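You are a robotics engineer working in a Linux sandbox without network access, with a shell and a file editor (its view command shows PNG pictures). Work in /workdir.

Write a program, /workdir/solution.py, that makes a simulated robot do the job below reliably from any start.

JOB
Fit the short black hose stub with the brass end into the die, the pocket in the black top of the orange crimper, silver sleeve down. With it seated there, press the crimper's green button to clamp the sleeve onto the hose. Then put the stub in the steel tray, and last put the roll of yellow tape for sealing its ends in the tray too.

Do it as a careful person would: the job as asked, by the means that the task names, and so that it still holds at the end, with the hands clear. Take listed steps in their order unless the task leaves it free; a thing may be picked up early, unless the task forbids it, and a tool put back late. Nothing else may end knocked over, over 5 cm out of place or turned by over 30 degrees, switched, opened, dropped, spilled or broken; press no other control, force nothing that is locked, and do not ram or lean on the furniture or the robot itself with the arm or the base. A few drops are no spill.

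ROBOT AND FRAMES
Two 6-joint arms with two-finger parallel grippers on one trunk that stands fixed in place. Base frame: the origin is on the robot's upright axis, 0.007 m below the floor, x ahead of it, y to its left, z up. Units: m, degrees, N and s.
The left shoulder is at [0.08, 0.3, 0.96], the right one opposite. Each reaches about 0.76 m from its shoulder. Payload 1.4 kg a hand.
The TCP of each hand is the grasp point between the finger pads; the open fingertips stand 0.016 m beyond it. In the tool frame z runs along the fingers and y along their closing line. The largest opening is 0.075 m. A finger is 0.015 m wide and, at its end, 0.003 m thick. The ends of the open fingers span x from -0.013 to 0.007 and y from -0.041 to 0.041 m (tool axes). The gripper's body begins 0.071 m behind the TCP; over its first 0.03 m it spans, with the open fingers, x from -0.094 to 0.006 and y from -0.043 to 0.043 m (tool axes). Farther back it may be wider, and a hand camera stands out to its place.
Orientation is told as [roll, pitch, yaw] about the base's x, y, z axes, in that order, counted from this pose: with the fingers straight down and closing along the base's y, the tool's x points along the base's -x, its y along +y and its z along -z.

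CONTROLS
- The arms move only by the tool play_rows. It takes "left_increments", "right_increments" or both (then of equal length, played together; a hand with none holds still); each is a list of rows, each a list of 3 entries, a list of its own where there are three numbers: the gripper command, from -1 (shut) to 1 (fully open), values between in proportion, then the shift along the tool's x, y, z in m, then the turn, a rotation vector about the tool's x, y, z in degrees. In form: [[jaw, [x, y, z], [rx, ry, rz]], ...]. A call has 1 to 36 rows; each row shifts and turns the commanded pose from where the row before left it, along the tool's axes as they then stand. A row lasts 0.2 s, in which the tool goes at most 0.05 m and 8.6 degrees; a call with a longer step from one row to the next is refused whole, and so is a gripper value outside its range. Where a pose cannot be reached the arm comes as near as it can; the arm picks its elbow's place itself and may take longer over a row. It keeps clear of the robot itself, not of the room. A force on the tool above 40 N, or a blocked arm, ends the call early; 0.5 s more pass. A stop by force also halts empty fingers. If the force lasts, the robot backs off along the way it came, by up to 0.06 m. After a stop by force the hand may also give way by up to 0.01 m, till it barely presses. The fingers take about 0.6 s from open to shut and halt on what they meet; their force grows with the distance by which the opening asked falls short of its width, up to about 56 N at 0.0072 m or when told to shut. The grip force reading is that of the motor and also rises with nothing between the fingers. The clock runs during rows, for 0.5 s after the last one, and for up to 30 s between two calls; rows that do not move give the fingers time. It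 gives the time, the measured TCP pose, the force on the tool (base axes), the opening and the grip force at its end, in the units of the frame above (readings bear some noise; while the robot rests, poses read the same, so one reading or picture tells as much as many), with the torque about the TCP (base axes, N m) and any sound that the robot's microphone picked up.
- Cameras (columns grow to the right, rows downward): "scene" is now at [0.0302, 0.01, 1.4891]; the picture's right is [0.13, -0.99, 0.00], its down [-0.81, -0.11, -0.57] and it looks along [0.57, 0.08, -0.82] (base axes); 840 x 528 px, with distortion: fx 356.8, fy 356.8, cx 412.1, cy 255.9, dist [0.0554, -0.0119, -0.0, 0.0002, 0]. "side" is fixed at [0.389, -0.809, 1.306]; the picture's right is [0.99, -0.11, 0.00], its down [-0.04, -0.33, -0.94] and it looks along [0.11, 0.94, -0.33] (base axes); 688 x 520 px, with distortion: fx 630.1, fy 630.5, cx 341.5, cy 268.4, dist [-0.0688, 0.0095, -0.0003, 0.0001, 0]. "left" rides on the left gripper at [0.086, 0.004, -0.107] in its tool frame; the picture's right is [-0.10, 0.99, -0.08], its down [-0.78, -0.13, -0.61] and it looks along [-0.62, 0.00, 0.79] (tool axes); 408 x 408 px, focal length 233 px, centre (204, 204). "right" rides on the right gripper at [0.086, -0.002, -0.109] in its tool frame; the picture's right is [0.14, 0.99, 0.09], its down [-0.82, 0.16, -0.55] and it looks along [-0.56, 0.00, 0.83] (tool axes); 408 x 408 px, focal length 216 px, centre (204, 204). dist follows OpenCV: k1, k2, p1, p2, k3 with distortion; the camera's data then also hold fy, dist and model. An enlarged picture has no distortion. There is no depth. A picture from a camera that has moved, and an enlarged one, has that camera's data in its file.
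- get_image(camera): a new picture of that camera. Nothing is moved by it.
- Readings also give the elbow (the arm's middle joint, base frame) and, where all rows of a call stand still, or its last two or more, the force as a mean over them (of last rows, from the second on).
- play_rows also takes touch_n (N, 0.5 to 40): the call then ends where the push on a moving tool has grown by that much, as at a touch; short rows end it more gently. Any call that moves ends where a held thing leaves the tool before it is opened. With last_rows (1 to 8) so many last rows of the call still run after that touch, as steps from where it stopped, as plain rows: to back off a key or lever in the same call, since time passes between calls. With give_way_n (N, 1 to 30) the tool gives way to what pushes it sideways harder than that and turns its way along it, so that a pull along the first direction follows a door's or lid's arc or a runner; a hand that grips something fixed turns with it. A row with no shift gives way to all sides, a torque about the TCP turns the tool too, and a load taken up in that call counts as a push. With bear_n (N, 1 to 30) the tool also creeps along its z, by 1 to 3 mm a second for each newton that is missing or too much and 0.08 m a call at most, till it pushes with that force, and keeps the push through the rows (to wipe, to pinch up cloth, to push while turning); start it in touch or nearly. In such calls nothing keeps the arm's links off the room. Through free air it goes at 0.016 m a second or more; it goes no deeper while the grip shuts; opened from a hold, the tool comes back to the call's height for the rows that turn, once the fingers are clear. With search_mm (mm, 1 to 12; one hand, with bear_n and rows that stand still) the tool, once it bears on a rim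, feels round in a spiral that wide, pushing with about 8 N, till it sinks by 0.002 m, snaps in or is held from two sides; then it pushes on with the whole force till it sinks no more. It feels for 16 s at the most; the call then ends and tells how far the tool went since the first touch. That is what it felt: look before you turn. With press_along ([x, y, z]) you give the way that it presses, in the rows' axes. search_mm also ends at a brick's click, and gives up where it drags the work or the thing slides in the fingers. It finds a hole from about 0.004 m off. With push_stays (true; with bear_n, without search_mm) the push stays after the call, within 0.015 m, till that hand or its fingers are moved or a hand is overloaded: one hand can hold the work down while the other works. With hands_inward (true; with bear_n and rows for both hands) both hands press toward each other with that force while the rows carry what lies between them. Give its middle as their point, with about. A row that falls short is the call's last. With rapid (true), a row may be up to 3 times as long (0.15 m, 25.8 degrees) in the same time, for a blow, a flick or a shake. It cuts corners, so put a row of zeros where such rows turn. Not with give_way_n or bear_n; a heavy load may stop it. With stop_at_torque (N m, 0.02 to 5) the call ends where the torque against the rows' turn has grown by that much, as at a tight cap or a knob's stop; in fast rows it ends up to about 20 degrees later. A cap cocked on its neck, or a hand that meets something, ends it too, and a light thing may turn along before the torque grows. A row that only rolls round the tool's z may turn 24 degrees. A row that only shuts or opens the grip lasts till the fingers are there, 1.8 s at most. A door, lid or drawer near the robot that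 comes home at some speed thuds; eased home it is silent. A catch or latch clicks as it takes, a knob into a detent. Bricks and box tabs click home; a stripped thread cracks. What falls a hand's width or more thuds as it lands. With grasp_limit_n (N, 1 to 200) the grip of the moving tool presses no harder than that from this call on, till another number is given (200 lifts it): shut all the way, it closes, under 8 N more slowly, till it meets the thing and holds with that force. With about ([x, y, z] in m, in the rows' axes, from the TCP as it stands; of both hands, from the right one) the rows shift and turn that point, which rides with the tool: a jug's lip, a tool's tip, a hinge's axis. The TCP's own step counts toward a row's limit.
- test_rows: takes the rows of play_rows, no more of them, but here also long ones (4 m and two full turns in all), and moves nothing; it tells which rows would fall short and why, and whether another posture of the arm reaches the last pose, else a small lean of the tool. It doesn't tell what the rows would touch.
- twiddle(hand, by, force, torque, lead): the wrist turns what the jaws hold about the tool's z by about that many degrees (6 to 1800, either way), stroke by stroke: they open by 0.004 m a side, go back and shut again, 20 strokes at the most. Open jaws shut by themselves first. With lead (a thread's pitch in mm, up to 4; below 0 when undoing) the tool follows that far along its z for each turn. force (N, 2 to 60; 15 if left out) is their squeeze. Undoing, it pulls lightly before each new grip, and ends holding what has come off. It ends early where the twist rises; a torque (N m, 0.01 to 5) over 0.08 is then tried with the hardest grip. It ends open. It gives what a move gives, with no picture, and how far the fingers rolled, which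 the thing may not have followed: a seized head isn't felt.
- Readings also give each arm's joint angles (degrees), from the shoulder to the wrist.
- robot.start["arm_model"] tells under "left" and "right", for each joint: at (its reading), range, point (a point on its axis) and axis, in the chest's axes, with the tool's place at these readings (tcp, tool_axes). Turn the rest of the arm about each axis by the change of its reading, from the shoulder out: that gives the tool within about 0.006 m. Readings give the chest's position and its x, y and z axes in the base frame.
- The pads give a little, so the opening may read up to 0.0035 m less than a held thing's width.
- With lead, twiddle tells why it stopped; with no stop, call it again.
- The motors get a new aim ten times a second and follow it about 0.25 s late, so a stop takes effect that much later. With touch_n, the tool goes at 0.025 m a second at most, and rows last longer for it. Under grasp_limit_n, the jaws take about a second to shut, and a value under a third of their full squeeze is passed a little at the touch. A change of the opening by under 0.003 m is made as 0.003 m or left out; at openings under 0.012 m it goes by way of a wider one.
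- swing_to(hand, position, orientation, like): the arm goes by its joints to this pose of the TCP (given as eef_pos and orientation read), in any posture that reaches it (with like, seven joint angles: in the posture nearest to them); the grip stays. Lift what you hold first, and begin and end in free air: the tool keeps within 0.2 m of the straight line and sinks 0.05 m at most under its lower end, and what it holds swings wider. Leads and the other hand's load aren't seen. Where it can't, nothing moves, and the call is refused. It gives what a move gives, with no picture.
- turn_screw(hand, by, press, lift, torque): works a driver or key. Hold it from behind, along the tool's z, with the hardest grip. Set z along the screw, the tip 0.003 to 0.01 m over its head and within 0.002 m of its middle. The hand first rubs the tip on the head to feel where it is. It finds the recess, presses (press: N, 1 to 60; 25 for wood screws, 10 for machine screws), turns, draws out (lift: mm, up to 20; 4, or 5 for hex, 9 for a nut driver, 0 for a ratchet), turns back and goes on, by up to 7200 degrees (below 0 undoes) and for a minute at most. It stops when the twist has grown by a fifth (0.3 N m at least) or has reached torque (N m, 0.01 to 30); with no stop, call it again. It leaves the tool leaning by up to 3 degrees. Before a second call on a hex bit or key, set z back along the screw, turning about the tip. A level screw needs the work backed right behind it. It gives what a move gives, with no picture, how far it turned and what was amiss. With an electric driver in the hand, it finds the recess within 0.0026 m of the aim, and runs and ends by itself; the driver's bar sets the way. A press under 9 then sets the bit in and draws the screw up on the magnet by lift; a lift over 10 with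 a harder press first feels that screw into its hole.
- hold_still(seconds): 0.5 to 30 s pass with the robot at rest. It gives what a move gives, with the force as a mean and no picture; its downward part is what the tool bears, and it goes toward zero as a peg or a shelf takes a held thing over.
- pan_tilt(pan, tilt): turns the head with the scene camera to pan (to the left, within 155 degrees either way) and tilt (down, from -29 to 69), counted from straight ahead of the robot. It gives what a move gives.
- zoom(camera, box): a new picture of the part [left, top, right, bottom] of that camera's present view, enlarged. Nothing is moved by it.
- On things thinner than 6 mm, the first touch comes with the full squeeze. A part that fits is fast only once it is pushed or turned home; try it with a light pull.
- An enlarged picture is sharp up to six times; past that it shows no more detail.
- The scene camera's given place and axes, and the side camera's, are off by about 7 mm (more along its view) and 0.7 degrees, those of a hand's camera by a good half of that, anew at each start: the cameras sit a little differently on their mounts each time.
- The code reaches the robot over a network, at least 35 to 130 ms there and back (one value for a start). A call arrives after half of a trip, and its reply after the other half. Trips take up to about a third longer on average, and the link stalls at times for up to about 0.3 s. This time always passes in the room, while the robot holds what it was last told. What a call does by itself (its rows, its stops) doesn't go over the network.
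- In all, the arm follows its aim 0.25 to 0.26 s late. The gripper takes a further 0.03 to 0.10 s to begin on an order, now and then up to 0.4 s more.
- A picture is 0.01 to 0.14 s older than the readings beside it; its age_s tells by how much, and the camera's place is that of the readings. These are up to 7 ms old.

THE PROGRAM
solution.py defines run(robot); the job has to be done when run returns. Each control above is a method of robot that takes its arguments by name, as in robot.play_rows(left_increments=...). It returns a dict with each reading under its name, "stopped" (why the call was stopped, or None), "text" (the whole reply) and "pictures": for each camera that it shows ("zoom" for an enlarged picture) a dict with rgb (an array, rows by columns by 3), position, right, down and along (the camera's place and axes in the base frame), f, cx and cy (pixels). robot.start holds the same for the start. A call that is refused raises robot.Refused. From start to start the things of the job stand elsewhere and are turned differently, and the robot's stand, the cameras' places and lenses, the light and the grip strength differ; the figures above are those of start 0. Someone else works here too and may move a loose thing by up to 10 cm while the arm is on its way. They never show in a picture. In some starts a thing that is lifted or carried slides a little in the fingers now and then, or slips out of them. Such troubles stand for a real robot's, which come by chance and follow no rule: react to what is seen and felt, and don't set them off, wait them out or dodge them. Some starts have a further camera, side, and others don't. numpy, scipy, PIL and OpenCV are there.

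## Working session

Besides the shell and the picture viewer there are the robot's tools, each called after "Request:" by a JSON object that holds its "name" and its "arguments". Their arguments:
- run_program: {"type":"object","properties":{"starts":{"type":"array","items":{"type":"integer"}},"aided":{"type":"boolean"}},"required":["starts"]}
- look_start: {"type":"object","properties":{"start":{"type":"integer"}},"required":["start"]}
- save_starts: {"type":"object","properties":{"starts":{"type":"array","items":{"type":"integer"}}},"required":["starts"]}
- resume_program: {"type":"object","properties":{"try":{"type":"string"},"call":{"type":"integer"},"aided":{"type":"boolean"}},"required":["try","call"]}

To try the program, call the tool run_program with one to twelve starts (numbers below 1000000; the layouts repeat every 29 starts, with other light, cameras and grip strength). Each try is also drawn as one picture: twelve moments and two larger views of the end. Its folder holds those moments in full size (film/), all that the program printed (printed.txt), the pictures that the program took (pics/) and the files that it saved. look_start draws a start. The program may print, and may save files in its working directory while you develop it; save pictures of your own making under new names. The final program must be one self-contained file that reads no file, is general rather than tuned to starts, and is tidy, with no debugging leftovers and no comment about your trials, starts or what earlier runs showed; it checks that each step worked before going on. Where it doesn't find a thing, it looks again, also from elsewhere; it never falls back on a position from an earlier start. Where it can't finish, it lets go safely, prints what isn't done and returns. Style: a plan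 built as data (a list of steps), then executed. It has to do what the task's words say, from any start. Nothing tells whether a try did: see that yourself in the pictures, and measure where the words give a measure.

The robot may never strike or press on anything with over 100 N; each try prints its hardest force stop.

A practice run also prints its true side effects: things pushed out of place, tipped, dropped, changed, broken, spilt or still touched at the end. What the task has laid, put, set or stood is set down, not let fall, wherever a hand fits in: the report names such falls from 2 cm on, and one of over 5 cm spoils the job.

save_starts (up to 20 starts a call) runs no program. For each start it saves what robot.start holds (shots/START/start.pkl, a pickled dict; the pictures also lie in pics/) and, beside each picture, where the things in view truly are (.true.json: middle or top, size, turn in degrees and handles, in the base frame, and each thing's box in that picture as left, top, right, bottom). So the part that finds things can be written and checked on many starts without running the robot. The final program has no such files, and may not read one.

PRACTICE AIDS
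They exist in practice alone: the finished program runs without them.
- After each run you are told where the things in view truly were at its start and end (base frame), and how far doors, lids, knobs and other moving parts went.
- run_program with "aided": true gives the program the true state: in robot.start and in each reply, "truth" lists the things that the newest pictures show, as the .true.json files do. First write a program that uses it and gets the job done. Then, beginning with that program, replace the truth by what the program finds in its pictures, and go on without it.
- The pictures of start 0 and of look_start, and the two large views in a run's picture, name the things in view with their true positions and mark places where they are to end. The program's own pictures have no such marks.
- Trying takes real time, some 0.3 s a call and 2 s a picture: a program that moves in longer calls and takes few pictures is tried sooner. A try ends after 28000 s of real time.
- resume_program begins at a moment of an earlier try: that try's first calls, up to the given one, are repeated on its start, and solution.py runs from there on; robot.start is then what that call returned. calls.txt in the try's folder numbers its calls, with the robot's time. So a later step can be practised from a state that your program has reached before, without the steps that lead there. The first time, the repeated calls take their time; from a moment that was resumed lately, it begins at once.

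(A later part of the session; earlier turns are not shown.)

```bash
cd /workdir && wc -l src/*.py && cat src/h_job.py
```

```text
   99 src/a_head.py
  140 src/b_view.py
  160 src/c_crimper.py
  125 src/d_stub.py
  127 src/e_things.py
   47 src/ee_kinds.py
   72 src/f_arm.py
  239 src/g_robot.py
  108 src/gg_room.py
  779 src/h_job.py
 1896 total


# ----------------------------------------------------------------------- job

USUAL_BENCH_HEIGHT = 0.88
HEAD_AIMS = [(8, 48), (-15, 44), (30, 46), (8, 36)]
SIGHTING_POSES = {
    "right": [((-0.33, -0.10, 0.24), 35, 0), ((-0.25, -0.14, 0.24), 65, 0), ((-0.30, -0.20, 0.26), 50, 20)],
    "left": [((-0.29, 0.25, 0.24), 35, -35), ((-0.20, 0.24, 0.25), 55, -50), ((-0.28, 0.30, 0.28), 45, -45)],
}
WATCHING_POSES = [((-0.20, 0.27, 0.25), 50, -55), ((-0.25, 0.27, 0.27), 45, -45)]
TRAY_MATCH, CRIMPER_MATCH = 0.48, 0.55


class Job:
    """The robot and what it knows of the bench."""

    def __init__(self, robot):
        self.link = Link(robot)
        self.head = Head(self.link)
        self.left, self.right = self.arms = Arm(self.link, "left"), Arm(self.link, "right")
        self.crimper = self.holder = self.tray = self.drill_press = None
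        self.lying = {STUB: None, TAPE: None}
        self.tray_view = None    # the picture in which the tray was last found
        self.watch = None        # correction of the left camera's pose while it watches the die
        self.press = None        # pose of the hand that holds the button in

    @property
    def bench(self):
        return self.crimper.p[2]

    def other(self, arm):
        return self.right if arm is self.left else self.left

    def carrier(self):
        return next((arm for arm in self.arms if arm.holds()), None)

    def free_arms(self):
        return [arm for arm in self.arms if not arm.holds()]

    def crimper_corners(self):
        return self.crimper.out(np.vstack([part.corners for part in CRIMPER]))

    def beside_crimper(self, arm, point, pitch, yaw):
        """A pose given in the crimper's frame, drawn toward the arm till it is in reach."""
        pose = self.crimper @ Pose(point, tool_axes(pitch, yaw))
        for _ in range(40):
            if arm.spare_reach(pose) > 0.02:
                return pose
            pose = pose.shifted(0.01 * unit(flat(arm.base - pose.p)))
        raise Trouble(f"the {arm.hand} arm cannot come near the crimper")

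    def room(self, without=None):
        boxes = [(self.crimper, part.corners.min(0), part.corners.max(0)) for part in CRIMPER[:4]]
        boxes += [(self.holder, [-0.02, y - 0.02, 0], [0.02, y + 0.02, 0.036]) for y in (-0.064, 0, 0.064)]
        boxes += [(pose, kind.shape.min(0), kind.shape.max(0))
                  for kind, pose in self.lying.items() if kind is not without]
        x, y = TRAY_HALF
        for low, high in (((-x, -y), (x, 0.004 - y)), ((-x, y - 0.004), (x, y)),
                          ((-x, -y), (0.004 - x, y)), ((x - 0.004, -y), (x, y))):
            boxes.append((self.tray, [*low, 0], [*high, TRAY_RIM]))
        if self.drill_press is not None:
            boxes.append((self.crimper, *self.drill_press))
        return Room(self.bench, [box for box in boxes if box[0] is not None])

    def move(self, arm, goal):
        if arm is self.left:
            self.watch = None
        move(arm, self.room(), goal)

    def park(self, *arms):
        for arm in arms:
            if norm(arm.pose().p - parked(arm).p) > 0.04:
                self.move(arm, parked(arm))


def round_arm(arm, outward, reach, height, pitch):
    """A pose that points away from the arm's base, swung outward from straight ahead."""
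    yaw = outward * arm.side
    return Pose(arm.base + rot("z", yaw) @ [reach, 0, height], tool_axes(pitch, yaw))


def parked(arm):
    return round_arm(arm, 45, 0.28, 0.16, 45)


def stub_ends(stub):
    return along_stub(stub, np.array([0, STUB_LENGTH]))


# ------------------------------------------------------------ steps: set-up

def check_hand_cameras(job):
    for arm in job.arms:
        now = arm.pose()
        arm.travel(Pose([min(now.p[0], 0.3), now.p[1], max(now.p[2], 1.0)], now.R))
        best = 0.3
        for outward, pitch in ((0, 80), (-20, 95), (0, 60)):
            arm.travel(round_arm(arm, outward, 0.32, 0.2, pitch))
            tips = [[0.007, y, z] for y in (-0.045, 0.045) for z in (FINGERTIP, -0.03)]
            view = arm.look(arm.pose().out(tips), 0.08)
            view.pose = arm.given_mount
            mount, fit = fit_mount(view, arm.opening())
            if fit > best:
                arm.mount, best = mount, fit
            if best > 0.5:
                break
        arm.travel(parked(arm))


def find_crimper(job):
    for aim in HEAD_AIMS:
        job.crimper = guess_crimper(job.head.turn_to(*aim), USUAL_BENCH_HEIGHT)
        if job.crimper is None:
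            continue
        view = job.head.look(job.crimper_corners(), 0.06)
        if align_to_crimper(view, job.crimper, 0.06, 5.0) > CRIMPER_MATCH:
            seen = view.given @ view.pose.inverse() @ job.crimper
            level = Pose(seen.p, rot("z", bearing(seen.R[:, 0])))
            job.head.correction = view.given.inverse() @ level @ job.crimper.inverse() @ view.pose
            job.crimper = level
            return
    raise Trouble("the crimper is not to be seen")


def calibrate_arms(job):
    for arm in job.arms:
        for place in SIGHTING_POSES[arm.hand]:
            if len(arm.sightings) < 2:
                arm.travel(job.beside_crimper(arm, *place))
                view = arm.look(job.crimper_corners())
                if align_to_crimper(view, job.crimper, 0.02, 5.0) > CRIMPER_MATCH:
                    arm.learn(view, job.crimper.out(UP * DIE_FLOOR))
        arm.travel(parked(arm))
        if not arm.sightings:
            raise Trouble(f"the {arm.hand} hand's camera does not make out the crimper")


# ----------------------------------------------------- steps: finding things

def overviews(job):
    """Pictures of the bench with the arms out of the way: as the head stands, then with it turned."""
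    job.park(*job.free_arms())
    home = job.head.aim
    yield job.head.look()
    for aim in HEAD_AIMS[1:]:
        view = job.head.turn_to(*aim)
        job.head.turn_to(*home)
        yield view


def locate_tray(job):
    for view in overviews(job):
        job.drill_press = job.drill_press or find_drill_press(view, job.crimper)
        tray, score = find_tray(view, job.crimper.out([-0.15, 0.25, 0]), 0.45)
        if score > TRAY_MATCH:
            job.tray, job.tray_view = tray, view
            return
    raise Trouble("the tray is not to be seen")


def locate_tape(job):
    job.lying[TAPE] = None
    for view in overviews(job):
        tape, score = find_tape(view, job.bench)
        if score > TAPE.match / 2:
            tape, (score,) = fit_tape([job.head.look(square(tape.p, 0.06))], tape, [0.004, 0.004, 0.0005], 1.0)
            if score > TAPE.match:
                job.lying[TAPE] = tape
                return
    raise Trouble("the roll of tape is not to be seen")


def look_from_aside(job, arm, points):
    """A hand camera's picture of these points, from well above the bench."""
    offset = np.mean(points, 0) - arm.base
    reach = np.clip(norm(flat(offset)) - 0.2, 0.25, 0.4)
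    job.move(arm, round_arm(arm, bearing(offset) * arm.side, reach, job.bench + 0.25 - arm.base[2], 35))
    return arm.look(points, 0.3)


def locate_stub(job):
    job.lying[STUB] = None
    for view in overviews(job):
        for likeness in stub_likenesses(view, job.crimper):
            close = job.head.look(stub_ends(likeness), 0.08)
            likeness, (score,) = fit_stub([close], likeness, 0.008, 6.0)
            arms = sorted(job.arms, key=lambda arm: norm(likeness.p - arm.base))
            for arm in arms if score > STUB.match else ():
                stub, scores = find_stub(close, look_from_aside(job, arm, stub_ends(likeness)), likeness, job.bench)
                job.park(arm)
                if min(scores) > STUB.match:
                    job.lying[STUB] = stub
                    return
    raise Trouble("the hose stub is not to be seen")


def survey_bench(job):
    locate_tray(job)
    locate_tape(job)
    locate_stub(job)
    if lean_of(job.lying[STUB]) < 15:
        job.holder = Pose([*job.lying[STUB].p[:2], job.bench], job.crimper.R)


# ------------------------------------------------- taking up and setting down

def shortfall(value, wanted, scale):
    return (max(wanted - value, 0) / scale) ** 2


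def awkwardness(arm, pose):
    """A drawback for a wrist that is bent or rolled far, and for a stretched elbow."""
    joints, reach = arm.solve(pose)
    return (shortfall(-joints[3], -55, 25) + (joints[4] / 60) ** 2 + (joints[5] / 300) ** 2
            + shortfall(reach, 0.028, 0.02))


def resting(pose, points, height):
    """The pose, raised or lowered till the lowest of its points is at that height."""
    return pose.shifted(UP * (height - pose.out(points)[:, 2].min()))


def check_hold(arm):
    if not arm.holds():
        raise Trouble(f"the {arm.kind.name} slipped out of the fingers")


def see_load(arm):
    """Measure how a load sits in the fingers, by the hand's own camera; gives how far it has slid."""
    check_hold(arm)
    kind, guess = arm.kind, arm.pose() @ arm.load
    view = arm.look(guess.out(kind.shape), 0.25)
    fits = [kind.fit([view], guess, shift, lean) for shift, lean in ((0.004, 3.0), (0.012, 12.0))]
    seen, (score,) = fits[int(fits[1][1][0] > fits[0][1][0] + 0.03)]
    if score < 0.8 * kind.match:
        return 0.0
    arm.load = arm.pose().inverse() @ seen
    return norm(seen.out(kind.shape) - guess.out(kind.shape)).max()


def take(job, arm, kind, grasp):
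    """Grip a thing, correcting the planned grasp by the hand's camera on the way in, and lift it."""
    thing, back = job.lying[kind], way_back(job, grasp)
    in_die = is_seated(job, thing)
    job.park(job.other(arm))
    arm.grip(kind.opening)
    job.move(arm, grasp.shifted(0.06 * back))
    job.lying[kind] = None
    if in_die:
        grasp, thing = grasp.shifted(arm.offset_at_die), thing.shifted(arm.offset_at_die)
    for distance in (0.045, kind.near, kind.near):
        arm.go(grasp.shifted(distance * back), 0.01, 0.004)
        view = arm.look(thing.out(kind.shape), 0.2)
        seen, (score,) = kind.fit([view], thing, 0.006, 0.5 if in_die else 2.0)
        shift = seen.out(thing.into(grasp.p)) - grasp.p
        if in_die:    # with the sleeve hidden, the picture does not tell the distance
            ray = unit(along_stub(seen, BRASS_START) - view.pose.p)
            shift -= ray * (shift @ ray)
        if score < kind.match or norm(shift) > 0.025:
            arm.slide(grasp.shifted(0.06 * back))
            raise Trouble(f"the {kind.name} is no longer where it was")
        grasp, thing = grasp.shifted(shift), thing.shifted(shift)
        arm.go(grasp.shifted(distance * back), 0.01, 0.003)
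        if distance == kind.near and norm(shift) < 0.007:
            break
    arm.slide(grasp, 0.006)
    if abs(arm.grip(0, kind.force) - kind.width) > 0.008:
        let_go(job, arm, kind.opening)
        raise Trouble(f"the fingers missed the {kind.name}")
    arm.kind, arm.load = kind, arm.pose().inverse() @ thing
    arm.follow([raised(arm, grasp, rise, thing.p) for rise in np.arange(0.01, 0.071, 0.01)])
    see_load(arm)


def take_with_either_hand(job, kind, plan_grasp):
    """Take a thing with the hand that has the better grasp; gives that arm."""
    grasps = {arm: plan_grasp(job, arm) for arm in job.arms}
    arm = min(job.arms, key=lambda arm: grasps[arm].cost)
    if grasps[arm].pose is None:
        job.lying[kind] = None
        raise Trouble(f"the {kind.name} is out of reach")
    take(job, arm, kind, grasps[arm].pose)
    return arm


def tilted_into_reach(arm, pose, pivot, spare):
    """The pose, tilted back about a point till the arm has that much reach to spare."""
    for tilt in range(25):
        back = turn(-tilt * rot("z", arm.facing(pivot))[:, 1])
        tilted = Pose(pivot + back @ (pose.p - pivot), back @ pose.R)
        joints, reach = arm.solve(tilted)
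        if reach > spare and joints[3] < JOINT_HIGH[3] - 2:
            return tilted
    return pose


def raised(arm, pose, rise, pivot):
    """The pose lifted without stretching the elbow further, as the readings drift when it is nearly straight."""
    spare = np.clip(arm.solve(pose)[1] - 0.002, 0.002, 0.03)
    return tilted_into_reach(arm, pose.shifted(UP * rise), pivot + UP * rise, spare)


def way_back(job, pose):
    """The direction in which a hand leaves what it has held: backward, and near the bench also upward."""
    return unit(UP * (pose.p[2] < job.bench + 0.06) - pose.R[:, 2])


def let_go(job, arm, opening):
    """Hand the load's weight over, open the fingers and draw them back."""
    arm.load = None
    arm.stay()
    arm.slide(arm.aimed())
    arm.grip(opening)
    arm.slide(arm.aimed().shifted(0.06 * way_back(job, arm.aimed())), 0.012)


def plan_place(job, arm, kind, load, area, half, drawback):
    """A hand's pose in which its load rests on a level area with these half sides."""
    points = load.out(kind.shape)
    hand = Pose(points.mean(0), kind.resting_axes(load)).inverse()
    lowest = np.vstack([fingertips(kind.width), points])

    def option(x, y, heading, roll, incline):
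        axes = rot("z", heading) @ rot("y", incline * 7) @ rot("x", roll * kind.roll)
        pose = resting(area @ Pose([x, y, 0], axes) @ hand, lowest, area.p[2])
        inset = (half - np.abs(area.into(pose.out(points))[:, :2])).min()
        return pose, (shortfall(inset, 0.022, 0.008) + 0.6 * (roll ** 2 + incline ** 2)
                      + awkwardness(arm, pose) + drawback(pose @ load))

    bounds = [*((0.03 - side, side - 0.03) for side in half), (-200, 200), (-1, 1), (-1, 1)]
    return choose_pose(arm, job.room(kind), hand_shapes(kind.release, points), option, bounds, -0.2)


def plan_tray_place(job, arm, kind, load):
    def crowding(thing):
        """Counts against leaving no corner of the tray free."""
        spots = job.tray.out(square(0, np.array([0.068, 0.028, 0])))
        return shortfall(norm(flat(spots[:, None] - thing.out(kind.shape))).min(1).max(), 0.063, 0.02)

    return plan_place(job, arm, kind, load, job.tray.shifted(UP * TRAY_FLOOR), TRAY_HALF, crowding)


def hover_over(job, arm, plan):
    """Carry a load over its place, planning that anew till neither the load nor the tray has moved."""
    job.park(job.other(arm))
    only_hidden = False
    for _ in range(5):
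        check_hold(arm)
        place = plan(job, arm, arm.kind, arm.load).pose
        if place is None:
            return None
        job.move(arm, raised(arm, place, 0.07, place.p))
        arm.go(raised(arm, place, 0.05, place.p), 0.01, 0.004)
        if see_load(arm) < 0.007:
            if only_hidden or tray_has_stayed(job.tray_view, job.head.look(), job.tray):
                return place
            job.park(arm)
            only_hidden = follow_tray(job) < 0.008
< truncated lines 372-405 >
...nd] = laid


def lay_on_bench(job, arm, drawback=lambda pose: 0.0):
    """Set a load down on the free strip of the bench in front of the crimper."""
    strip = job.crimper @ Pose([-0.205, 0.1, 0], np.eye(3))
    plan = functools.partial(plan_place, area=strip, half=np.array([0.105, 0.34]), drawback=drawback)
    place = hover_over(job, arm, plan)
    if place is None:
        raise Trouble("no free place on the bench is in reach")
    set_down(job, arm, place)


def in_tray(job, kind, pose):
    places = job.tray.into(pose.out(kind.shape))
    return np.all(np.abs(places[:, :2]) < TRAY_HALF + 0.005) and places[:, 2].mean() < TRAY_RIM


def lay_in_tray(job):
    """Set the load down in the tray; False if the hand that has it does not reach."""
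    arm = job.carrier()
    if arm is None:
        raise Trouble("it slipped out of the fingers")
    place = hover_over(job, arm, plan_tray_place)
    if place is not None:
        set_down(job, arm, place)
    return place is not None


# ------------------------------------------------------------ steps: the die

GRASP_LEVEL = 0.095
GRASP_PITCH = 80.0


def stub_grasp(around, pitch, level, beyond):
    """A hand's pose in the stub's frame; with a pitch below 0 its camera is at the brass end."""
    axes = tool_axes(pitch, around)
    return Pose(UP * level - beyond * axes[:, 2], axes)


def grasp_drawback(job, arm, hand, beyond):
    """Counts against fingers that come near the bench or the brass, and against a shallow grip."""
    stub = job.lying[STUB]
    clearance = (stub @ hand).out(fingertips(STUB.width))[:, 2].min() - stub.out(STUB.shape)[:, 2].min()
    brass = hand.into(UP * BRASS_START)
    return (shortfall(clearance, 0.001, 0.0015) + shortfall(max(brass @ FINGER_BACK, brass[0] + 0.01), 0.026, 0.005)
            + (beyond / 0.006) ** 2 + awkwardness(arm, stub @ hand))


def plan_die_grasp(job, arm):
    """A grasp in which the stub can go straight on into the die."""
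    def option(around, pitch, level, beyond):
        hand = stub_grasp(around, pitch, level, beyond)
        pose, seated = job.lying[STUB] @ hand, over_die(job, hand.inverse(), DIE_FLOOR)
        return pose, (grasp_drawback(job, arm, hand, beyond) + ((pitch - GRASP_PITCH) / 14) ** 2
                      + ((level - GRASP_LEVEL) / 0.02) ** 2 + (lean_of(seated @ hand.inverse()) / 4) ** 2)

    bounds = [(-200, 200), (60, 98), (0.085, 0.11), (0, 0.009)]
    return choose_pose(arm, job.room(STUB), hand_shapes(STUB.opening), option, bounds)


def plan_stub_grasp(job, arm):
    """Any good grasp on the hose."""
    def option(around, pitch, level, beyond):
        pitch += np.copysign(40, pitch)
        hand = stub_grasp(around, pitch, level, beyond)
        return job.lying[STUB] @ hand, (grasp_drawback(job, arm, hand, beyond)
                                        + ((abs(pitch) - 90) / 25) ** 2 + ((level - 0.08) / 0.03) ** 2)

    bounds = [(-200, 200), (-100, 100), (0.052, 0.112), (0, 0.011)]
    return choose_pose(arm, job.room(STUB), hand_shapes(STUB.opening), option, bounds, -0.5)


def turn_stub_over(job, arm, taker):
    """Lay the stub on the bench so that the taker gets a good grasp of it."""
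    def drawback(stub):
        above = stub.R.T @ UP
        pose = stub @ stub_grasp(bearing(-above), 90, GRASP_LEVEL, 0.006)
        return awkwardness(taker, pose) + shortfall(taker.spare_reach(pose), 0.03, 0.05)

    lay_on_bench(job, arm, lambda stub: np.sqrt(drawback(stub)))
    locate_stub(job)


def over_die(job, load, height):
    """The pose that holds the stub upright over the die, the hand turned out of the head's view."""
    arm = job.right
    foot = job.crimper.out(UP * height)
    spare = 0.73 - norm(flat(foot - arm.base - arm.error[6:9]))
    foot = foot + np.clip(spare / 6, -0.002, 0) * job.crimper.R[:, 0]
    axes = tool_axes(GRASP_PITCH, arm.facing(foot) + np.clip(spare * 500, 0, 15))
    axes = turn_between(axes @ load.R[:, 2], UP) @ axes
    return tilted_into_reach(arm, Pose(foot - axes @ load.p, axes), foot, 0.002)


def suits_die(job, arm):
    """Whether a hand holds the stub so that it can seat it."""
    if arm is not job.right or arm.load.R[0, 2] > -0.6:
        return False
    pose = over_die(job, arm.load, DIE_FLOOR)
    return arm.spare_reach(pose) > -0.002 and job.room().leeway(hand_shapes(STUB.opening), pose).min() > 0


def pick_up_stub(job):
    for _ in range(5):
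        arm = job.carrier()
        if arm is not None and suits_die(job, arm):
            return
        if arm is not None:
            turn_stub_over(job, arm, job.right)
        if job.lying[STUB] is None:
            locate_stub(job)
        grasp = plan_die_grasp(job, job.right).pose
        if grasp is None:
            take_with_either_hand(job, STUB, plan_stub_grasp)
        else:
            take(job, job.right, STUB, grasp)
    raise Trouble("no grasp suits the die")


def watch_die(job):
    """Set the left hand's camera up as a second view of the die."""
    for place in WATCHING_POSES:
        if job.watch is None:
            job.move(job.left, job.beside_crimper(job.left, *place))
            view = job.left.look(job.crimper_corners())
            if align_to_crimper(view, job.crimper, 0.006, 1.5) > CRIMPER_MATCH:
                job.watch = view.given.inverse() @ view.pose
    if job.watch is None:
        raise Trouble("the left hand's camera does not make out the crimper")


def watch_stub(job, guess):
    """The pose of the stub at the die, from the head's and the left hand's cameras."""
    aside = job.left.look(stub_ends(guess), 0.1)
    aside.pose = aside.given @ job.watch
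    views = [job.head.look(stub_ends(guess), 0.06), aside]
    for view in views:
        hide_hand(view, job.right)
    for shift, lean in ((0.006, 3.0), (0.015, 8.0)):
        stub, scores = fit_stub(views, guess, shift, lean)
        if np.mean(scores) > STUB.match:
            return stub
    raise Trouble("the stub is not to be made out at the die")


def is_seated(job, stub):
    foot = job.crimper.into(stub.p)
    return np.abs(foot[:2]).max() < 0.01 and abs(foot[2] - DIE_FLOOR) < 0.006


def seat_stub(job):
    arm = job.right

    def lower_to(height):
        aim = over_die(job, arm.load, height)
        foot = aim.out(arm.load.p)
        if height > DIE_RIM:
            arm.go(aim, 0.008)
        else:
            arm.slide(aim, 0.005)
        check_hold(arm)
        stub = watch_stub(job, arm.pose() @ arm.load)
        arm.load = arm.pose().inverse() @ stub
        return stub.p - foot

    try:
        watch_die(job)
        see_load(arm)
        job.move(arm, over_die(job, arm.load, DIE_RIM + 0.045))
        see_load(arm)
        gripped = along_stub(arm.load, GRASP_LEVEL)
        for height, tolerance in ((DIE_RIM + 0.03, 0.008), (DIE_RIM + 0.008, 0.0022)):
            for _ in range(5):
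                if norm(flat(lower_to(height))) < tolerance:
                    break
        if lower_to(DIE_RIM - 0.016)[2] > 0.011:
            raise Trouble("the sleeve caught on the die's edge")
        for depth in (0.006, 0.01):
            lower_to(DIE_FLOOR - depth)
            if is_seated(job, arm.pose() @ arm.load):
                job.lying[STUB] = arm.pose() @ arm.load
                arm.offset_at_die = arm.pose().out(gripped) - along_stub(job.lying[STUB], GRASP_LEVEL)
                let_go(job, arm, STUB.opening)
                return
        raise Trouble("the stub did not go home in the die")
    finally:
        if arm.holds():
            foot = arm.aimed().out(arm.load.p)
            arm.slide(raised(arm, arm.aimed(), max(job.bench + DIE_RIM + 0.045 - foot[2], 0), foot), 0.01)


def check_seat(job):
    expected, job.lying[STUB] = job.lying[STUB], None
    stub = watch_stub(job, expected)
    job.lying[STUB] = stub
    if not is_seated(job, stub) or lean_of(stub) > 5:
        raise Trouble("the stub does not stand straight in the die")


# --------------------------------------------------------- steps: the button

SHUT_TIP = np.array([0.001, 0.0, FINGERTIP])
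CLAMPING_TRAVEL = 0.009


def face_button(job):
    """Bring the shut fingertips in front of the button."""
    arm, inward = job.right, job.crimper.R[:, 0]
    face = job.crimper.out(BUTTON_FACE + [0.006, 0, 0.002])

    def option(pitch, yaw, roll):
        axes = job.crimper.R @ tool_axes(pitch, yaw) @ rot("z", roll)
        return Pose(face - axes @ SHUT_TIP, axes), ((90 - pitch) / 50) ** 2 + (yaw / 25) ** 2

    job.press = choose_pose(arm, job.room(), hand_shapes(0.0), option, [(45, 80), (-20, 20), (-100, -50)]).pose
    if job.press is None:
        raise Trouble("the button is out of reach")
    arm.grip(0)
    job.move(arm, job.press.shifted(-0.05 * inward))
    arm.go(job.press.shifted(-0.02 * inward))


def press_button(job):
    """Hold the button in till the jaw has been seen to clamp the sleeve."""
    arm, inward = job.right, job.crimper.R[:, 0]
    die = square(job.crimper.out([0, -0.04, DIE_RIM]), 0.05)
    at_rest = job.head.look(die)

    def clamps(seconds):
        job.link.call("hold_still", seconds=seconds)
        return jaw_travel(at_rest, job.head.look(die), job.crimper) > CLAMPING_TRAVEL

    for depth in (0.002, 0.007, 0.013, 0.02, 0.028):
        free = arm.slide(job.press.shifted(depth * inward), 0.004)
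        clamped = clamps(1.0) and clamps(3.0)
        if clamped or not free:
            break
    arm.slide(job.press.shifted(-0.05 * inward), 0.012)
    if not clamped:
        raise Trouble("the jaw did not close on the sleeve")


# ----------------------------------------------------------- steps: the tray

def plan_tray_grasp(job, arm):
    """A grasp of the stub, with the cost of laying it in the tray on top."""
    grasp = plan_stub_grasp(job, arm)
    if grasp.pose is None:
        return grasp
    place = plan_tray_place(job, arm, STUB, grasp.pose.inverse() @ job.lying[STUB])
    return Choice(grasp.pose, grasp.cost + min(place.cost, 40))


def take_stub(job):
    if job.carrier() is None:
        if job.lying[STUB] is None:
            locate_stub(job)
        take_with_either_hand(job, STUB, plan_tray_grasp)


def lay_stub_in_tray(job):
    if not lay_in_tray(job):
        arm = job.carrier()
        turn_stub_over(job, arm, job.other(arm))
        raise Trouble("the other hand has to take it on")


def see_stub_in_tray(job):
    """The stub's pose if the head's camera shows it flat on the tray's floor, else None."""
    view = job.head.look(square(job.tray.p, 0.16))
    for likeness in stub_likenesses(view, job.crimper):
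        foot, top = view.at_height(view.pixels(stub_ends(likeness)), job.bench + TRAY_FLOOR + STUB_RADIUS)
        if abs(norm(top - foot) - STUB_LENGTH) < 0.008:
            stub, (score,) = fit_stub([view], axis_pose(foot, top - foot), [0.004, 0.004, 0.001], 1.0)
            if score > STUB.match and in_tray(job, STUB, stub):
                return stub
    return None


def check_stub_in_tray(job):
    locate_tray(job)
    job.lying[STUB] = see_stub_in_tray(job)
    if job.lying[STUB] is None:
        locate_stub(job)
        if not in_tray(job, STUB, job.lying[STUB]):
            raise Trouble("the stub is not in the tray")


def plan_tape_grasp(job, arm):
    """A grasp across the roll, with a tilt that will do over the tray as well."""
    room = job.room(TAPE)

    def option(heading, tilt, x, y, heading_in_tray):
        axes = tool_axes(tilt, 0)
        hand = resting(Pose(axes @ [0.002, 0, -0.006], axes), fingertips(FULL_OPENING), 0.0025)
        spot = Pose(job.tray.out([x, y, TRAY_FLOOR]), rot("z", heading_in_tray))
        grasp = job.lying[TAPE] @ Pose(np.zeros(3), rot("z", heading)) @ hand
        crowding = shortfall(room.gaps(spot.out(TAPE.shape)).min(), 0.014, 0.007)
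        return grasp, spot @ hand, crowding + (tilt / 80) ** 2 + awkwardness(arm, grasp) + awkwardness(arm, spot @ hand)

    bounds = [(-140, 140), (0, 50), (-0.07, 0.07), (-0.03, 0.03), (-140, 140)]
    return choose_pose(arm, room, hand_shapes(FULL_OPENING), option, bounds, -0.2)


def pick_up_tape(job):
    if job.carrier() is None:
        locate_tray(job)
        locate_tape(job)
        take_with_either_hand(job, TAPE, plan_tape_grasp)


def lay_tape_in_tray(job):
    if not lay_in_tray(job):
        lay_on_bench(job, job.carrier())
        raise Trouble("it has to be gripped anew")


def check_tape_in_tray(job):
    locate_tray(job)
    locate_tape(job)
    if not in_tray(job, TAPE, job.lying[TAPE]):
        raise Trouble("the roll is not in the tray")


def clear_hands(job):
    """Set down whatever is still held and bring both hands to the sides."""
    arm = job.carrier()
    if arm is not None:
        lay_on_bench(job, arm)
    job.park(*job.arms)


# ---------------------------------------------------------------------- plan

Step = collections.namedtuple("Step", "name action tries resume")

PLAN = [
    Step("check the hands' cameras", check_hand_cameras, 2, check_hand_cameras),
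    Step("find the crimper", find_crimper, 2, find_crimper),
    Step("calibrate the arms", calibrate_arms, 2, calibrate_arms),
    Step("find the tray, the tape and the stub", survey_bench, 2, survey_bench),
    Step("pick up the stub", pick_up_stub, 6, pick_up_stub),
    Step("seat the stub in the die", seat_stub, 6, pick_up_stub),
    Step("bring the hand to the button", face_button, 4, face_button),
    Step("see that the stub is seated", check_seat, 4, pick_up_stub),
    Step("press the green button", press_button, 3, face_button),
    Step("see that the stub stayed seated", check_seat, 3, pick_up_stub),
    Step("take the clamped stub", take_stub, 6, take_stub),
    Step("lay the stub in the tray", lay_stub_in_tray, 6, take_stub),
    Step("see that the stub is in the tray", check_stub_in_tray, 4, take_stub),
    Step("pick up the tape", pick_up_tape, 7, pick_up_tape),
    Step("lay the tape in the tray", lay_tape_in_tray, 6, pick_up_tape),
    Step("see that the tape is in the tray", check_tape_in_tray, 4, pick_up_tape),
    Step("clear the hands", clear_hands, 3, clear_hands),
]


def execute(job, plan):
    """Do the steps in turn, going back where one fails; gives those that are left undone."""
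    actions = [step.action for step in plan]
    failures = collections.Counter()
    index = 0
    while index < len(plan):
        step = plan[index]
        try:
            step.action(job)
        except (Trouble, ValueError, cv2.error) as trouble:
            print(f"Could not {step.name}: {trouble}.")
            failures[step] += 1
            if failures[step] >= step.tries:
                break
            index = actions.index(step.resume)
        else:
            print(f"Done: {step.name}.")
            index += 1
    return plan[index:]


def run(robot):
    job = Job(robot)
    undone = execute(job, PLAN)
    if undone:
        print("Not done: " + "; ".join(step.name for step in undone) + ".")
        if job.crimper is not None:
            execute(job, PLAN[-1:])
```

```bash
cd /workdir && cat src/g_robot.py src/gg_room.py src/ee_kinds.py
```

```text
# --------------------------------------------------------------------- robot

# How far each joint trails its command: by friction (fixed, and per lever) and under the stub's weight (per lever).
FRICTION = np.array([[0.18, -0.3, 0.08, 0.12, 0.33, 0.26], [0, 1.8, 0.9, 2.0, 0, 0]])
SAG = np.array([0, 0.86, 0.95, 5.4, 0, 0])
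ERROR_SPREAD = np.array([0.7, 0.8, 0.8, 3.5, 2.5, 3.5, 0.03, 0.03, 0.03, 0.3, 0.3, 0.3])


class Link:
    """The robot's controls, with its newest readings."""

    def __init__(self, robot):
        self.robot, self.state = robot, robot.start

    def call(self, control, **arguments):
        try:
            reply = getattr(self.robot, control)(**arguments)
        except self.robot.Refused as refusal:
            raise Trouble(f"{control} was refused: {refusal}") from None
        if "left_eef_pos" in reply:
            self.state = reply
        return reply

    def picture(self, camera, whole, points, margin):
        """A new picture; given points, enlarged round them as they lie in the view whole."""
        if points is None:
            return View(self.call("get_image", camera=camera)["pictures"][camera])
        pixels = np.clip(whole.pixels(np.reshape(points, (-1, 3))), 0, whole.size)
        low, high = pixels.min(0), pixels.max(0)
        size = whole.size * np.clip(((high - low + 2 * margin * whole.f) / whole.size).max(), 1 / 6, 1)
        corner = np.clip((low + high - size) / 2, 0, whole.size - size)
        part = [int(v) for v in np.r_[corner, corner + size]]
        return View(self.call("zoom", camera=camera, box=part)["pictures"]["zoom"])


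class Head:
    """The scene camera, with the correction of its mount."""

    def __init__(self, link):
        self.link = link
        self.correction = Pose(np.zeros(3), np.eye(3))
        self.whole = View(link.robot.start["pictures"]["scene"])
        self.aim = None

    def turn_to(self, pan, tilt):
        self.aim = pan, tilt
        self.link.call("pan_tilt", pan=pan, tilt=tilt)
        self.link.call("hold_still", seconds=0.5)
        return self.look()

    def look(self, points=None, margin=0.03):
        self.whole.pose = self.whole.given @ self.correction
        view = self.link.picture("scene", self.whole, points, margin)
        view.pose = view.given @ self.correction
        if points is None:
            self.whole = view
        return view


class Arm:
    """One arm and its camera. Poses are true ones; self.error links them to the readings."""

    def __init__(self, link, hand):
        start = link.robot.start
        self.link, self.hand = link, hand
        self.base = flat(start["arm_model"][hand]["point"][0]) + start["chest position"]
        self.side = np.sign(self.base[1])
        self.error = np.zeros(12)    # joint offsets, shift of the base, turn of the camera
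        self.command = self.reading()
        self.aim = self.joints()
        self.bias, self.heading = np.zeros(6), np.zeros(6)
        self.jaw = 1.0
        self.whole = View(start["pictures"][hand])
        self.mount = self.given_mount = self.reading().inverse() @ self.whole.given
        self.sightings = []
        self.offset_at_die = np.zeros(3)     # how far beyond the die the hand has to aim
        self.kind, self.load = None, None    # what is held, and its pose in the tool frame

    def reading(self):
        angles = Rotation.from_euler("xyz", self.link.state[f"{self.hand}_orientation"], degrees=True)
        return Pose(self.link.state[f"{self.hand}_eef_pos"], angles.as_matrix() @ FINGERS_DOWN)

    def opening(self):
        return self.link.state[f"{self.hand}_gripper_width"]

    def holds(self):
        """Whether the hand still has its load; one that has lost it forgets it."""
        if self.opening() < 0.009:
            self.load = None
        return self.load is not None

    def joints(self, reading=None):
        return inverse((reading or self.reading()).shifted(-self.base))[0]

    def pose_at(self, joints, error=None):
        error = self.error if error is None else error
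        return forward(joints + error[:6]).shifted(self.base + error[6:9])

    def camera_at(self, joints, error):
        return self.pose_at(joints, error) @ Pose(np.zeros(3), turn(error[9:])) @ self.mount

    def pose(self):
        return self.pose_at(self.joints())

    def solve(self, pose):
        joints, reach = inverse(pose.shifted(-self.base - self.error[6:9]))
        return joints - self.error[:6], reach

    def spare_reach(self, pose):
        """About how far a pose lies within the arm's reach and its joints' ranges."""
        joints, reach = self.solve(pose)
        return min(reach, 0.003 * min(np.delete(joints - JOINT_LOW, 2).min(), (JOINT_HIGH - joints).min()))

    def nearest(self, pose):
        return self.pose_at(np.clip(self.solve(pose)[0], JOINT_LOW, JOINT_HIGH))

    def aimed(self):
        return self.pose_at(self.aim)

    def facing(self, point):
        return bearing(point - self.base - self.error[6:9])

    def look(self, points=None, margin=0.12):
        self.whole.pose = self.camera_at(self.joints(), self.error)
        view = self.link.picture(self.hand, self.whole, points, margin)
        view.joints = self.joints(view.given @ self.given_mount.inverse())
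        view.pose = self.camera_at(view.joints, self.error)
        return view

    def learn(self, view, spot):
        """Refit the errors of the readings, given a view whose pose is true round spot."""
        self.sightings.append((view.joints, view.pose, spot))
        rest = self.joints(Pose(self.base + [0.28, 0, -0.06], FINGERS_DOWN))

        def misses(error):
            parts = [error / ERROR_SPREAD, (self.pose_at(rest, error).p - self.pose_at(rest, 0 * error).p) / 0.007]
            for joints, true, point in self.sightings:
                camera = self.camera_at(joints, error)
                parts += [(camera.into(point) - true.into(point)) / 0.0015, turn_vector(camera.R @ true.R.T) / 0.4]
            return np.concatenate(parts)

        self.error = least_squares(misses, self.error, x_scale=ERROR_SPREAD, loss="soft_l1", f_scale=2.5).x

    def send(self, poses, **options):
        """Play commanded poses as rows; False where the robot stopped or fell short."""
        rows, ends = [], []
        for start, end in zip([self.command] + poses, poses):
            twist = turn_vector(start.R.T @ end.R)
            count = 1 + int(max(norm(end.p - start.p) / 0.049, norm(twist) / 8.5))
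            for k in range(count):
                shift = (end.p - start.p) / count
                rows.append([self.jaw, (shift @ start.R @ turn(twist * k / count)).tolist(), (twist / count).tolist()])
                ends.append(Pose(start.p + shift * (k + 1), start.R @ turn(twist * (k + 1) / count)))
        for k in range(0, len(rows), 36):
            reply = self.link.call("play_rows", **{f"{self.hand}_increments": rows[k:k + 36]}, **options)
            self.command = ends[k:k + 36][-1]
            if reply["stopped"] or "out of reach" in reply["text"]:
                self.command = self.reading()
                self.stay()
                return False
        return True

    def stay(self):
        """Take the place that the arm has got to as its aim."""
        self.aim, self.bias, self.heading = self.joints(), np.zeros(6), np.zeros(6)

    def follow(self, path, **options):
        """Pass through true poses, leading each joint by its friction and its sag."""
        poses, weight = [], self.kind.weight if self.holds() else 0.0
        for pose in path:
            joints = np.clip(self.solve(pose)[0], JOINT_LOW, JOINT_HIGH)
            self.heading = np.clip(self.heading + (joints - self.aim) / 0.15, -1, 1)
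            self.bias *= np.exp(-np.abs(joints - self.aim) / 4)
            self.aim, lever = joints, levers(joints)
            lead = self.bias + self.heading * np.maximum(FRICTION[0] + FRICTION[1] * lever, 0.18) - weight * SAG * lever
            led = np.clip(joints + lead, JOINT_LOW - 1, JOINT_HIGH + 1)
            poses.append(forward(np.maximum(led, [-180, -180, 19, -180, -180, -180])).shifted(self.base))
        return self.send(poses + poses[-1:], **options)

    def slide(self, goal, step=0.02, **options):
        """Go in a straight line."""
        start = self.aimed()
        twist = turn_vector(start.R.T @ goal.R)
        count = 1 + int(max(norm(goal.p - start.p) / step, norm(twist) / 6))
        return self.follow([Pose(start.p + (goal.p - start.p) * t, start.R @ turn(twist * t))
                            for t in np.arange(1, count + 1) / count], **options)

    def arc(self, start, goal):
        """Poses along an eased arc round the arm's upright axis."""
        def terms(pose):
            q = self.solve(pose)[0] + self.error[:6]
            out = pose.p - self.base
            return np.array([bearing(out), norm(out[:2]), out[2], q[0], q[1] + q[2] + q[3], q[4], q[5]])

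        a, b = terms(start), terms(goal)
        count = 2 + int(max(norm(goal.p - start.p) / 0.035, np.abs(b - a)[3:].sum() / 9,
                            norm(turn_vector(start.R.T @ goal.R)) / 6))
        path = []
        for t in np.arange(1, count + 1) / count:
            way, out, up, swing, dip, aside, roll = a + (b - a) * (t - 0.05 * np.sin(2 * np.pi * t))
            path.append(Pose(self.base + rot("z", way) @ [out, 0, up], forward([swing, 0, 0, dip, aside, roll]).R))
        return path

    def travel(self, *goals):
        """Go through free air by way of these poses."""
        stations = [self.aimed(), *goals]
        if not self.follow([pose for a, b in zip(stations, goals) for pose in self.arc(a, b)]):
            raise Trouble(f"the {self.hand} arm was stopped on its way")

    def settle(self, tolerance=0.0015, rounds=4):
        """Work off what the soft joints still lack to the pose that was aimed at."""
        goal = self.aimed()
        for _ in range(rounds):
            now = self.pose()
            if norm(goal.p - now.p) < tolerance and norm(turn_vector(goal.R @ now.R.T)) < 600 * tolerance:
                break
            miss = self.aim - self.joints()
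            if self.aim[2] < 32:    # nearly stretched: the elbow hardly moves the hand
                miss += np.array([0, 0.49, -1, 0.51, 0, 0]) * (miss[2] - np.clip(miss[2], -0.7, 0.7))
            self.bias = np.clip(self.bias + np.where(self.heading * miss > 0, 0.8, 0.3) * miss, -2, 2)
            self.heading = np.where(np.abs(miss) > 0.1, np.sign(miss), self.heading)
            self.follow([goal])

    def go(self, goal, step=0.02, tolerance=0.0015):
        if not self.slide(goal, step):
            raise Trouble(f"the {self.hand} arm was stopped on its way")
        self.settle(tolerance)

    def grip(self, opening, force=200):
        """Set the fingers and wait till they rest; gives their opening."""
        self.jaw = float(np.clip(2 * opening / FULL_OPENING - 1, -1, 1))
        for k in range(4):
            before = self.opening()
            self.send([self.command], grasp_limit_n=force)
            if abs(self.opening() - opening) < 0.001 or (k and abs(self.opening() - before) < 0.0007):
                break
        return self.opening()


# ------------------------------------------------------------- keeping clear

def lattice(low, high, step=0.015):
    """Points on the faces of a box."""
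    ticks = [np.linspace(a, b, 2 + int((b - a) / step)) for a, b in zip(low, high)]
    points = np.stack(np.meshgrid(*ticks), -1).reshape(-1, 3)
    return np.unique(points[((points == low) | (points == high)).any(1)], axis=0)


TIP_SHAPE = np.vstack([lattice([-0.007, 0, 0.016], [0.007, 0.003, 0.016]),
                       lattice([-0.016, 0, 0.002], [0.007, 0.005, 0.002])])
FINGER_SHAPE = np.vstack([lattice([back, 0, z], [0.007, thick, z]) for z, back, thick in
                          ((-0.014, -0.027, 0.008), (-0.03, -0.036, 0.015),
                           (-0.047, -0.048, 0.022), (-0.065, -0.06, 0.028))])
BODY_SHAPE = np.vstack([lattice([-0.094, -0.045, -0.101], [0.006, 0.045, -0.071], 0.02),
                        lattice([-0.079, -0.035, -0.2], [-0.009, 0.035, -0.125], 0.04)])
CAMERA_SHAPE = lattice([0.076, -0.018, -0.138], [0.114, 0.018, -0.098], 0.02)


def both_fingers(finger, opening):
    finger = finger + [0, opening / 2, 0]
    return np.vstack([finger, finger * [1, -1, 1]])


def fingertips(opening):
    return both_fingers(TIP_SHAPE, opening)


def hand_shapes(opening, load=None):
    """Points in the tool frame for each part of a hand and for its load, with the room that each should have."""
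    shapes = [(fingertips(opening), 0.008), (both_fingers(FINGER_SHAPE, opening), 0.014),
              (BODY_SHAPE, 0.02), (CAMERA_SHAPE, 0.024)]
    return shapes if load is None else [*shapes, (load, 0.014)]


def hide_hand(view, arm):
    for points, _ in hand_shapes(arm.opening())[1:]:
        view.hide(arm.pose().out(points))


class Room:
    """The bench and boxes (frame, lowest corner, highest corner) round the things on it."""

    def __init__(self, bench, boxes):
        self.bench = bench
        self.axes = np.array([frame.R for frame, _, _ in boxes])
        self.middles = np.array([[frame.out(np.add(low, high) / 2)] for frame, low, high in boxes])
        self.halves = np.array([[np.subtract(high, low) / 2] for _, low, high in boxes])

    def gaps(self, points):
        """Distance of each box from the nearest of these points (below 0: inside it)."""
        over = np.abs((points - self.middles) @ self.axes) - self.halves
        return (norm(np.maximum(over, 0)) + np.minimum(over.max(-1), 0)).min(1)

    def leeway(self, shapes, pose):
        """Each gap round a hand, as a share of the room that it should have."""
        shares = [self.gaps(pose.out(points)) / room for points, room in shapes]
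        shares += [[(pose.out(points)[:, 2].min() - self.bench) / room] for points, room in shapes[1:4]]
        return np.concatenate(shares)


Choice = collections.namedtuple("Choice", "pose cost")


def choose_pose(arm, room, shapes, option, bounds, least_leeway=0.0):
    """The best pose from option(*values), or None if none will do, with its cost.

    An option gives the pose, any poses that have to follow from it, and its drawback.
    """
    def cost(values):
        *poses, drawback = option(*values)
        reaches = np.array([arm.spare_reach(pose) for pose in poses])
        if reaches.min() < -0.02:
            return 500 - 100 * reaches.min()
        shares = np.concatenate([reaches / 0.012, *(room.leeway(shapes, pose) for pose in poses)])
        lack = np.maximum(1 - shares, 0)
        return drawback + (lack ** 2 + 4 * np.minimum(lack, 1) ** 4 + 20 * np.maximum(lack - 1, 0)).sum()

    best = Choice(None, np.inf)
    for seed in range(3):
        found = differential_evolution(cost, bounds, seed=seed, popsize=25, maxiter=30 + 10 * seed,
                                       tol=0, atol=0.01, polish=False)
        pose = option(*found.x)[0]
        if found.fun < best.cost and arm.spare_reach(pose) > -0.001 and room.leeway(shapes, pose).min() > least_leeway:
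            best = Choice(pose, found.fun)
        if best.cost < 1:
            break
    return best


def move(arm, room, goal):
    """Go to a pose by the lowest way that keeps the hand and its load well clear of things."""
    start = arm.aimed()
    shapes = hand_shapes(arm.opening(), arm.load.out(arm.kind.shape) if arm.holds() else None)
    best, best_leeway = None, -np.inf
    for height in room.bench + np.array([0.0, 0.12, 0.16, 0.2, 0.24, 0.28, 0.33]):
        stations = [start, *(pose.shifted(UP * (height - pose.p[2]))
                             for pose in (start, goal) if pose.p[2] < height), goal]
        path = [arm.nearest(pose) for a, b in zip(stations, stations[1:]) for pose in arm.arc(a, b)]
        leeway = min(room.leeway(shapes, pose).min()
                     - 2 * min(norm(pose.p - start.p), norm(pose.p - goal.p), 0.08) / 0.08 for pose in path)
        if leeway > best_leeway + 0.05:
            best, best_leeway = stations, leeway
        if leeway > 0:
            break
    arm.travel(*best[1:])


# ------------------------------------------------------ things that are carried

def tube(radius, length, around, along):
    return np.array([rot("z", angle) @ [radius, 0, level]
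                     for angle in np.arange(around) * 360 / around for level in np.linspace(0, length, along)])


class Stub:
    """The hose stub, as the hands deal with it."""

    name = "stub"
    shape = tube(STUB_RADIUS, STUB_LENGTH, 8, 13)
    fit, match = staticmethod(fit_stub), 0.42
    opening, width, release, force = 0.046, 0.019, 0.034, 200
    near = 0.006              # distance from the grasp at which the hand's camera last corrects it
    weight = 1.0              # as a multiple of the weight that SAG holds for
    roll = 45                 # how far it may be rolled aside as it is set down
    resting_height = 0.052    # its top stays under this height where it lies flat

    @staticmethod
    def resting_axes(load):
        """Axes in the tool frame that are level (x, y) and upright (z) where the held thing lies flat."""
        along = load.R[:, 2]
        across = unit(np.cross(along, UP))
        return np.column_stack([along, across, np.cross(along, across)])


class Tape:
    """The roll of tape, in the same terms."""

    name = "roll"
    shape = tube(TAPE_RADIUS, TAPE_HEIGHT, 20, 2)
    fit, match = staticmethod(fit_tape), 0.4
    opening, width, release, force = 0.075, 0.063, 0.075, 25
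    near = 0.028
    weight = 0.2
    roll = 10
    resting_height = 0.038

    @staticmethod
    def resting_axes(load):
        return load.R


STUB, TAPE = Stub(), Tape()
```

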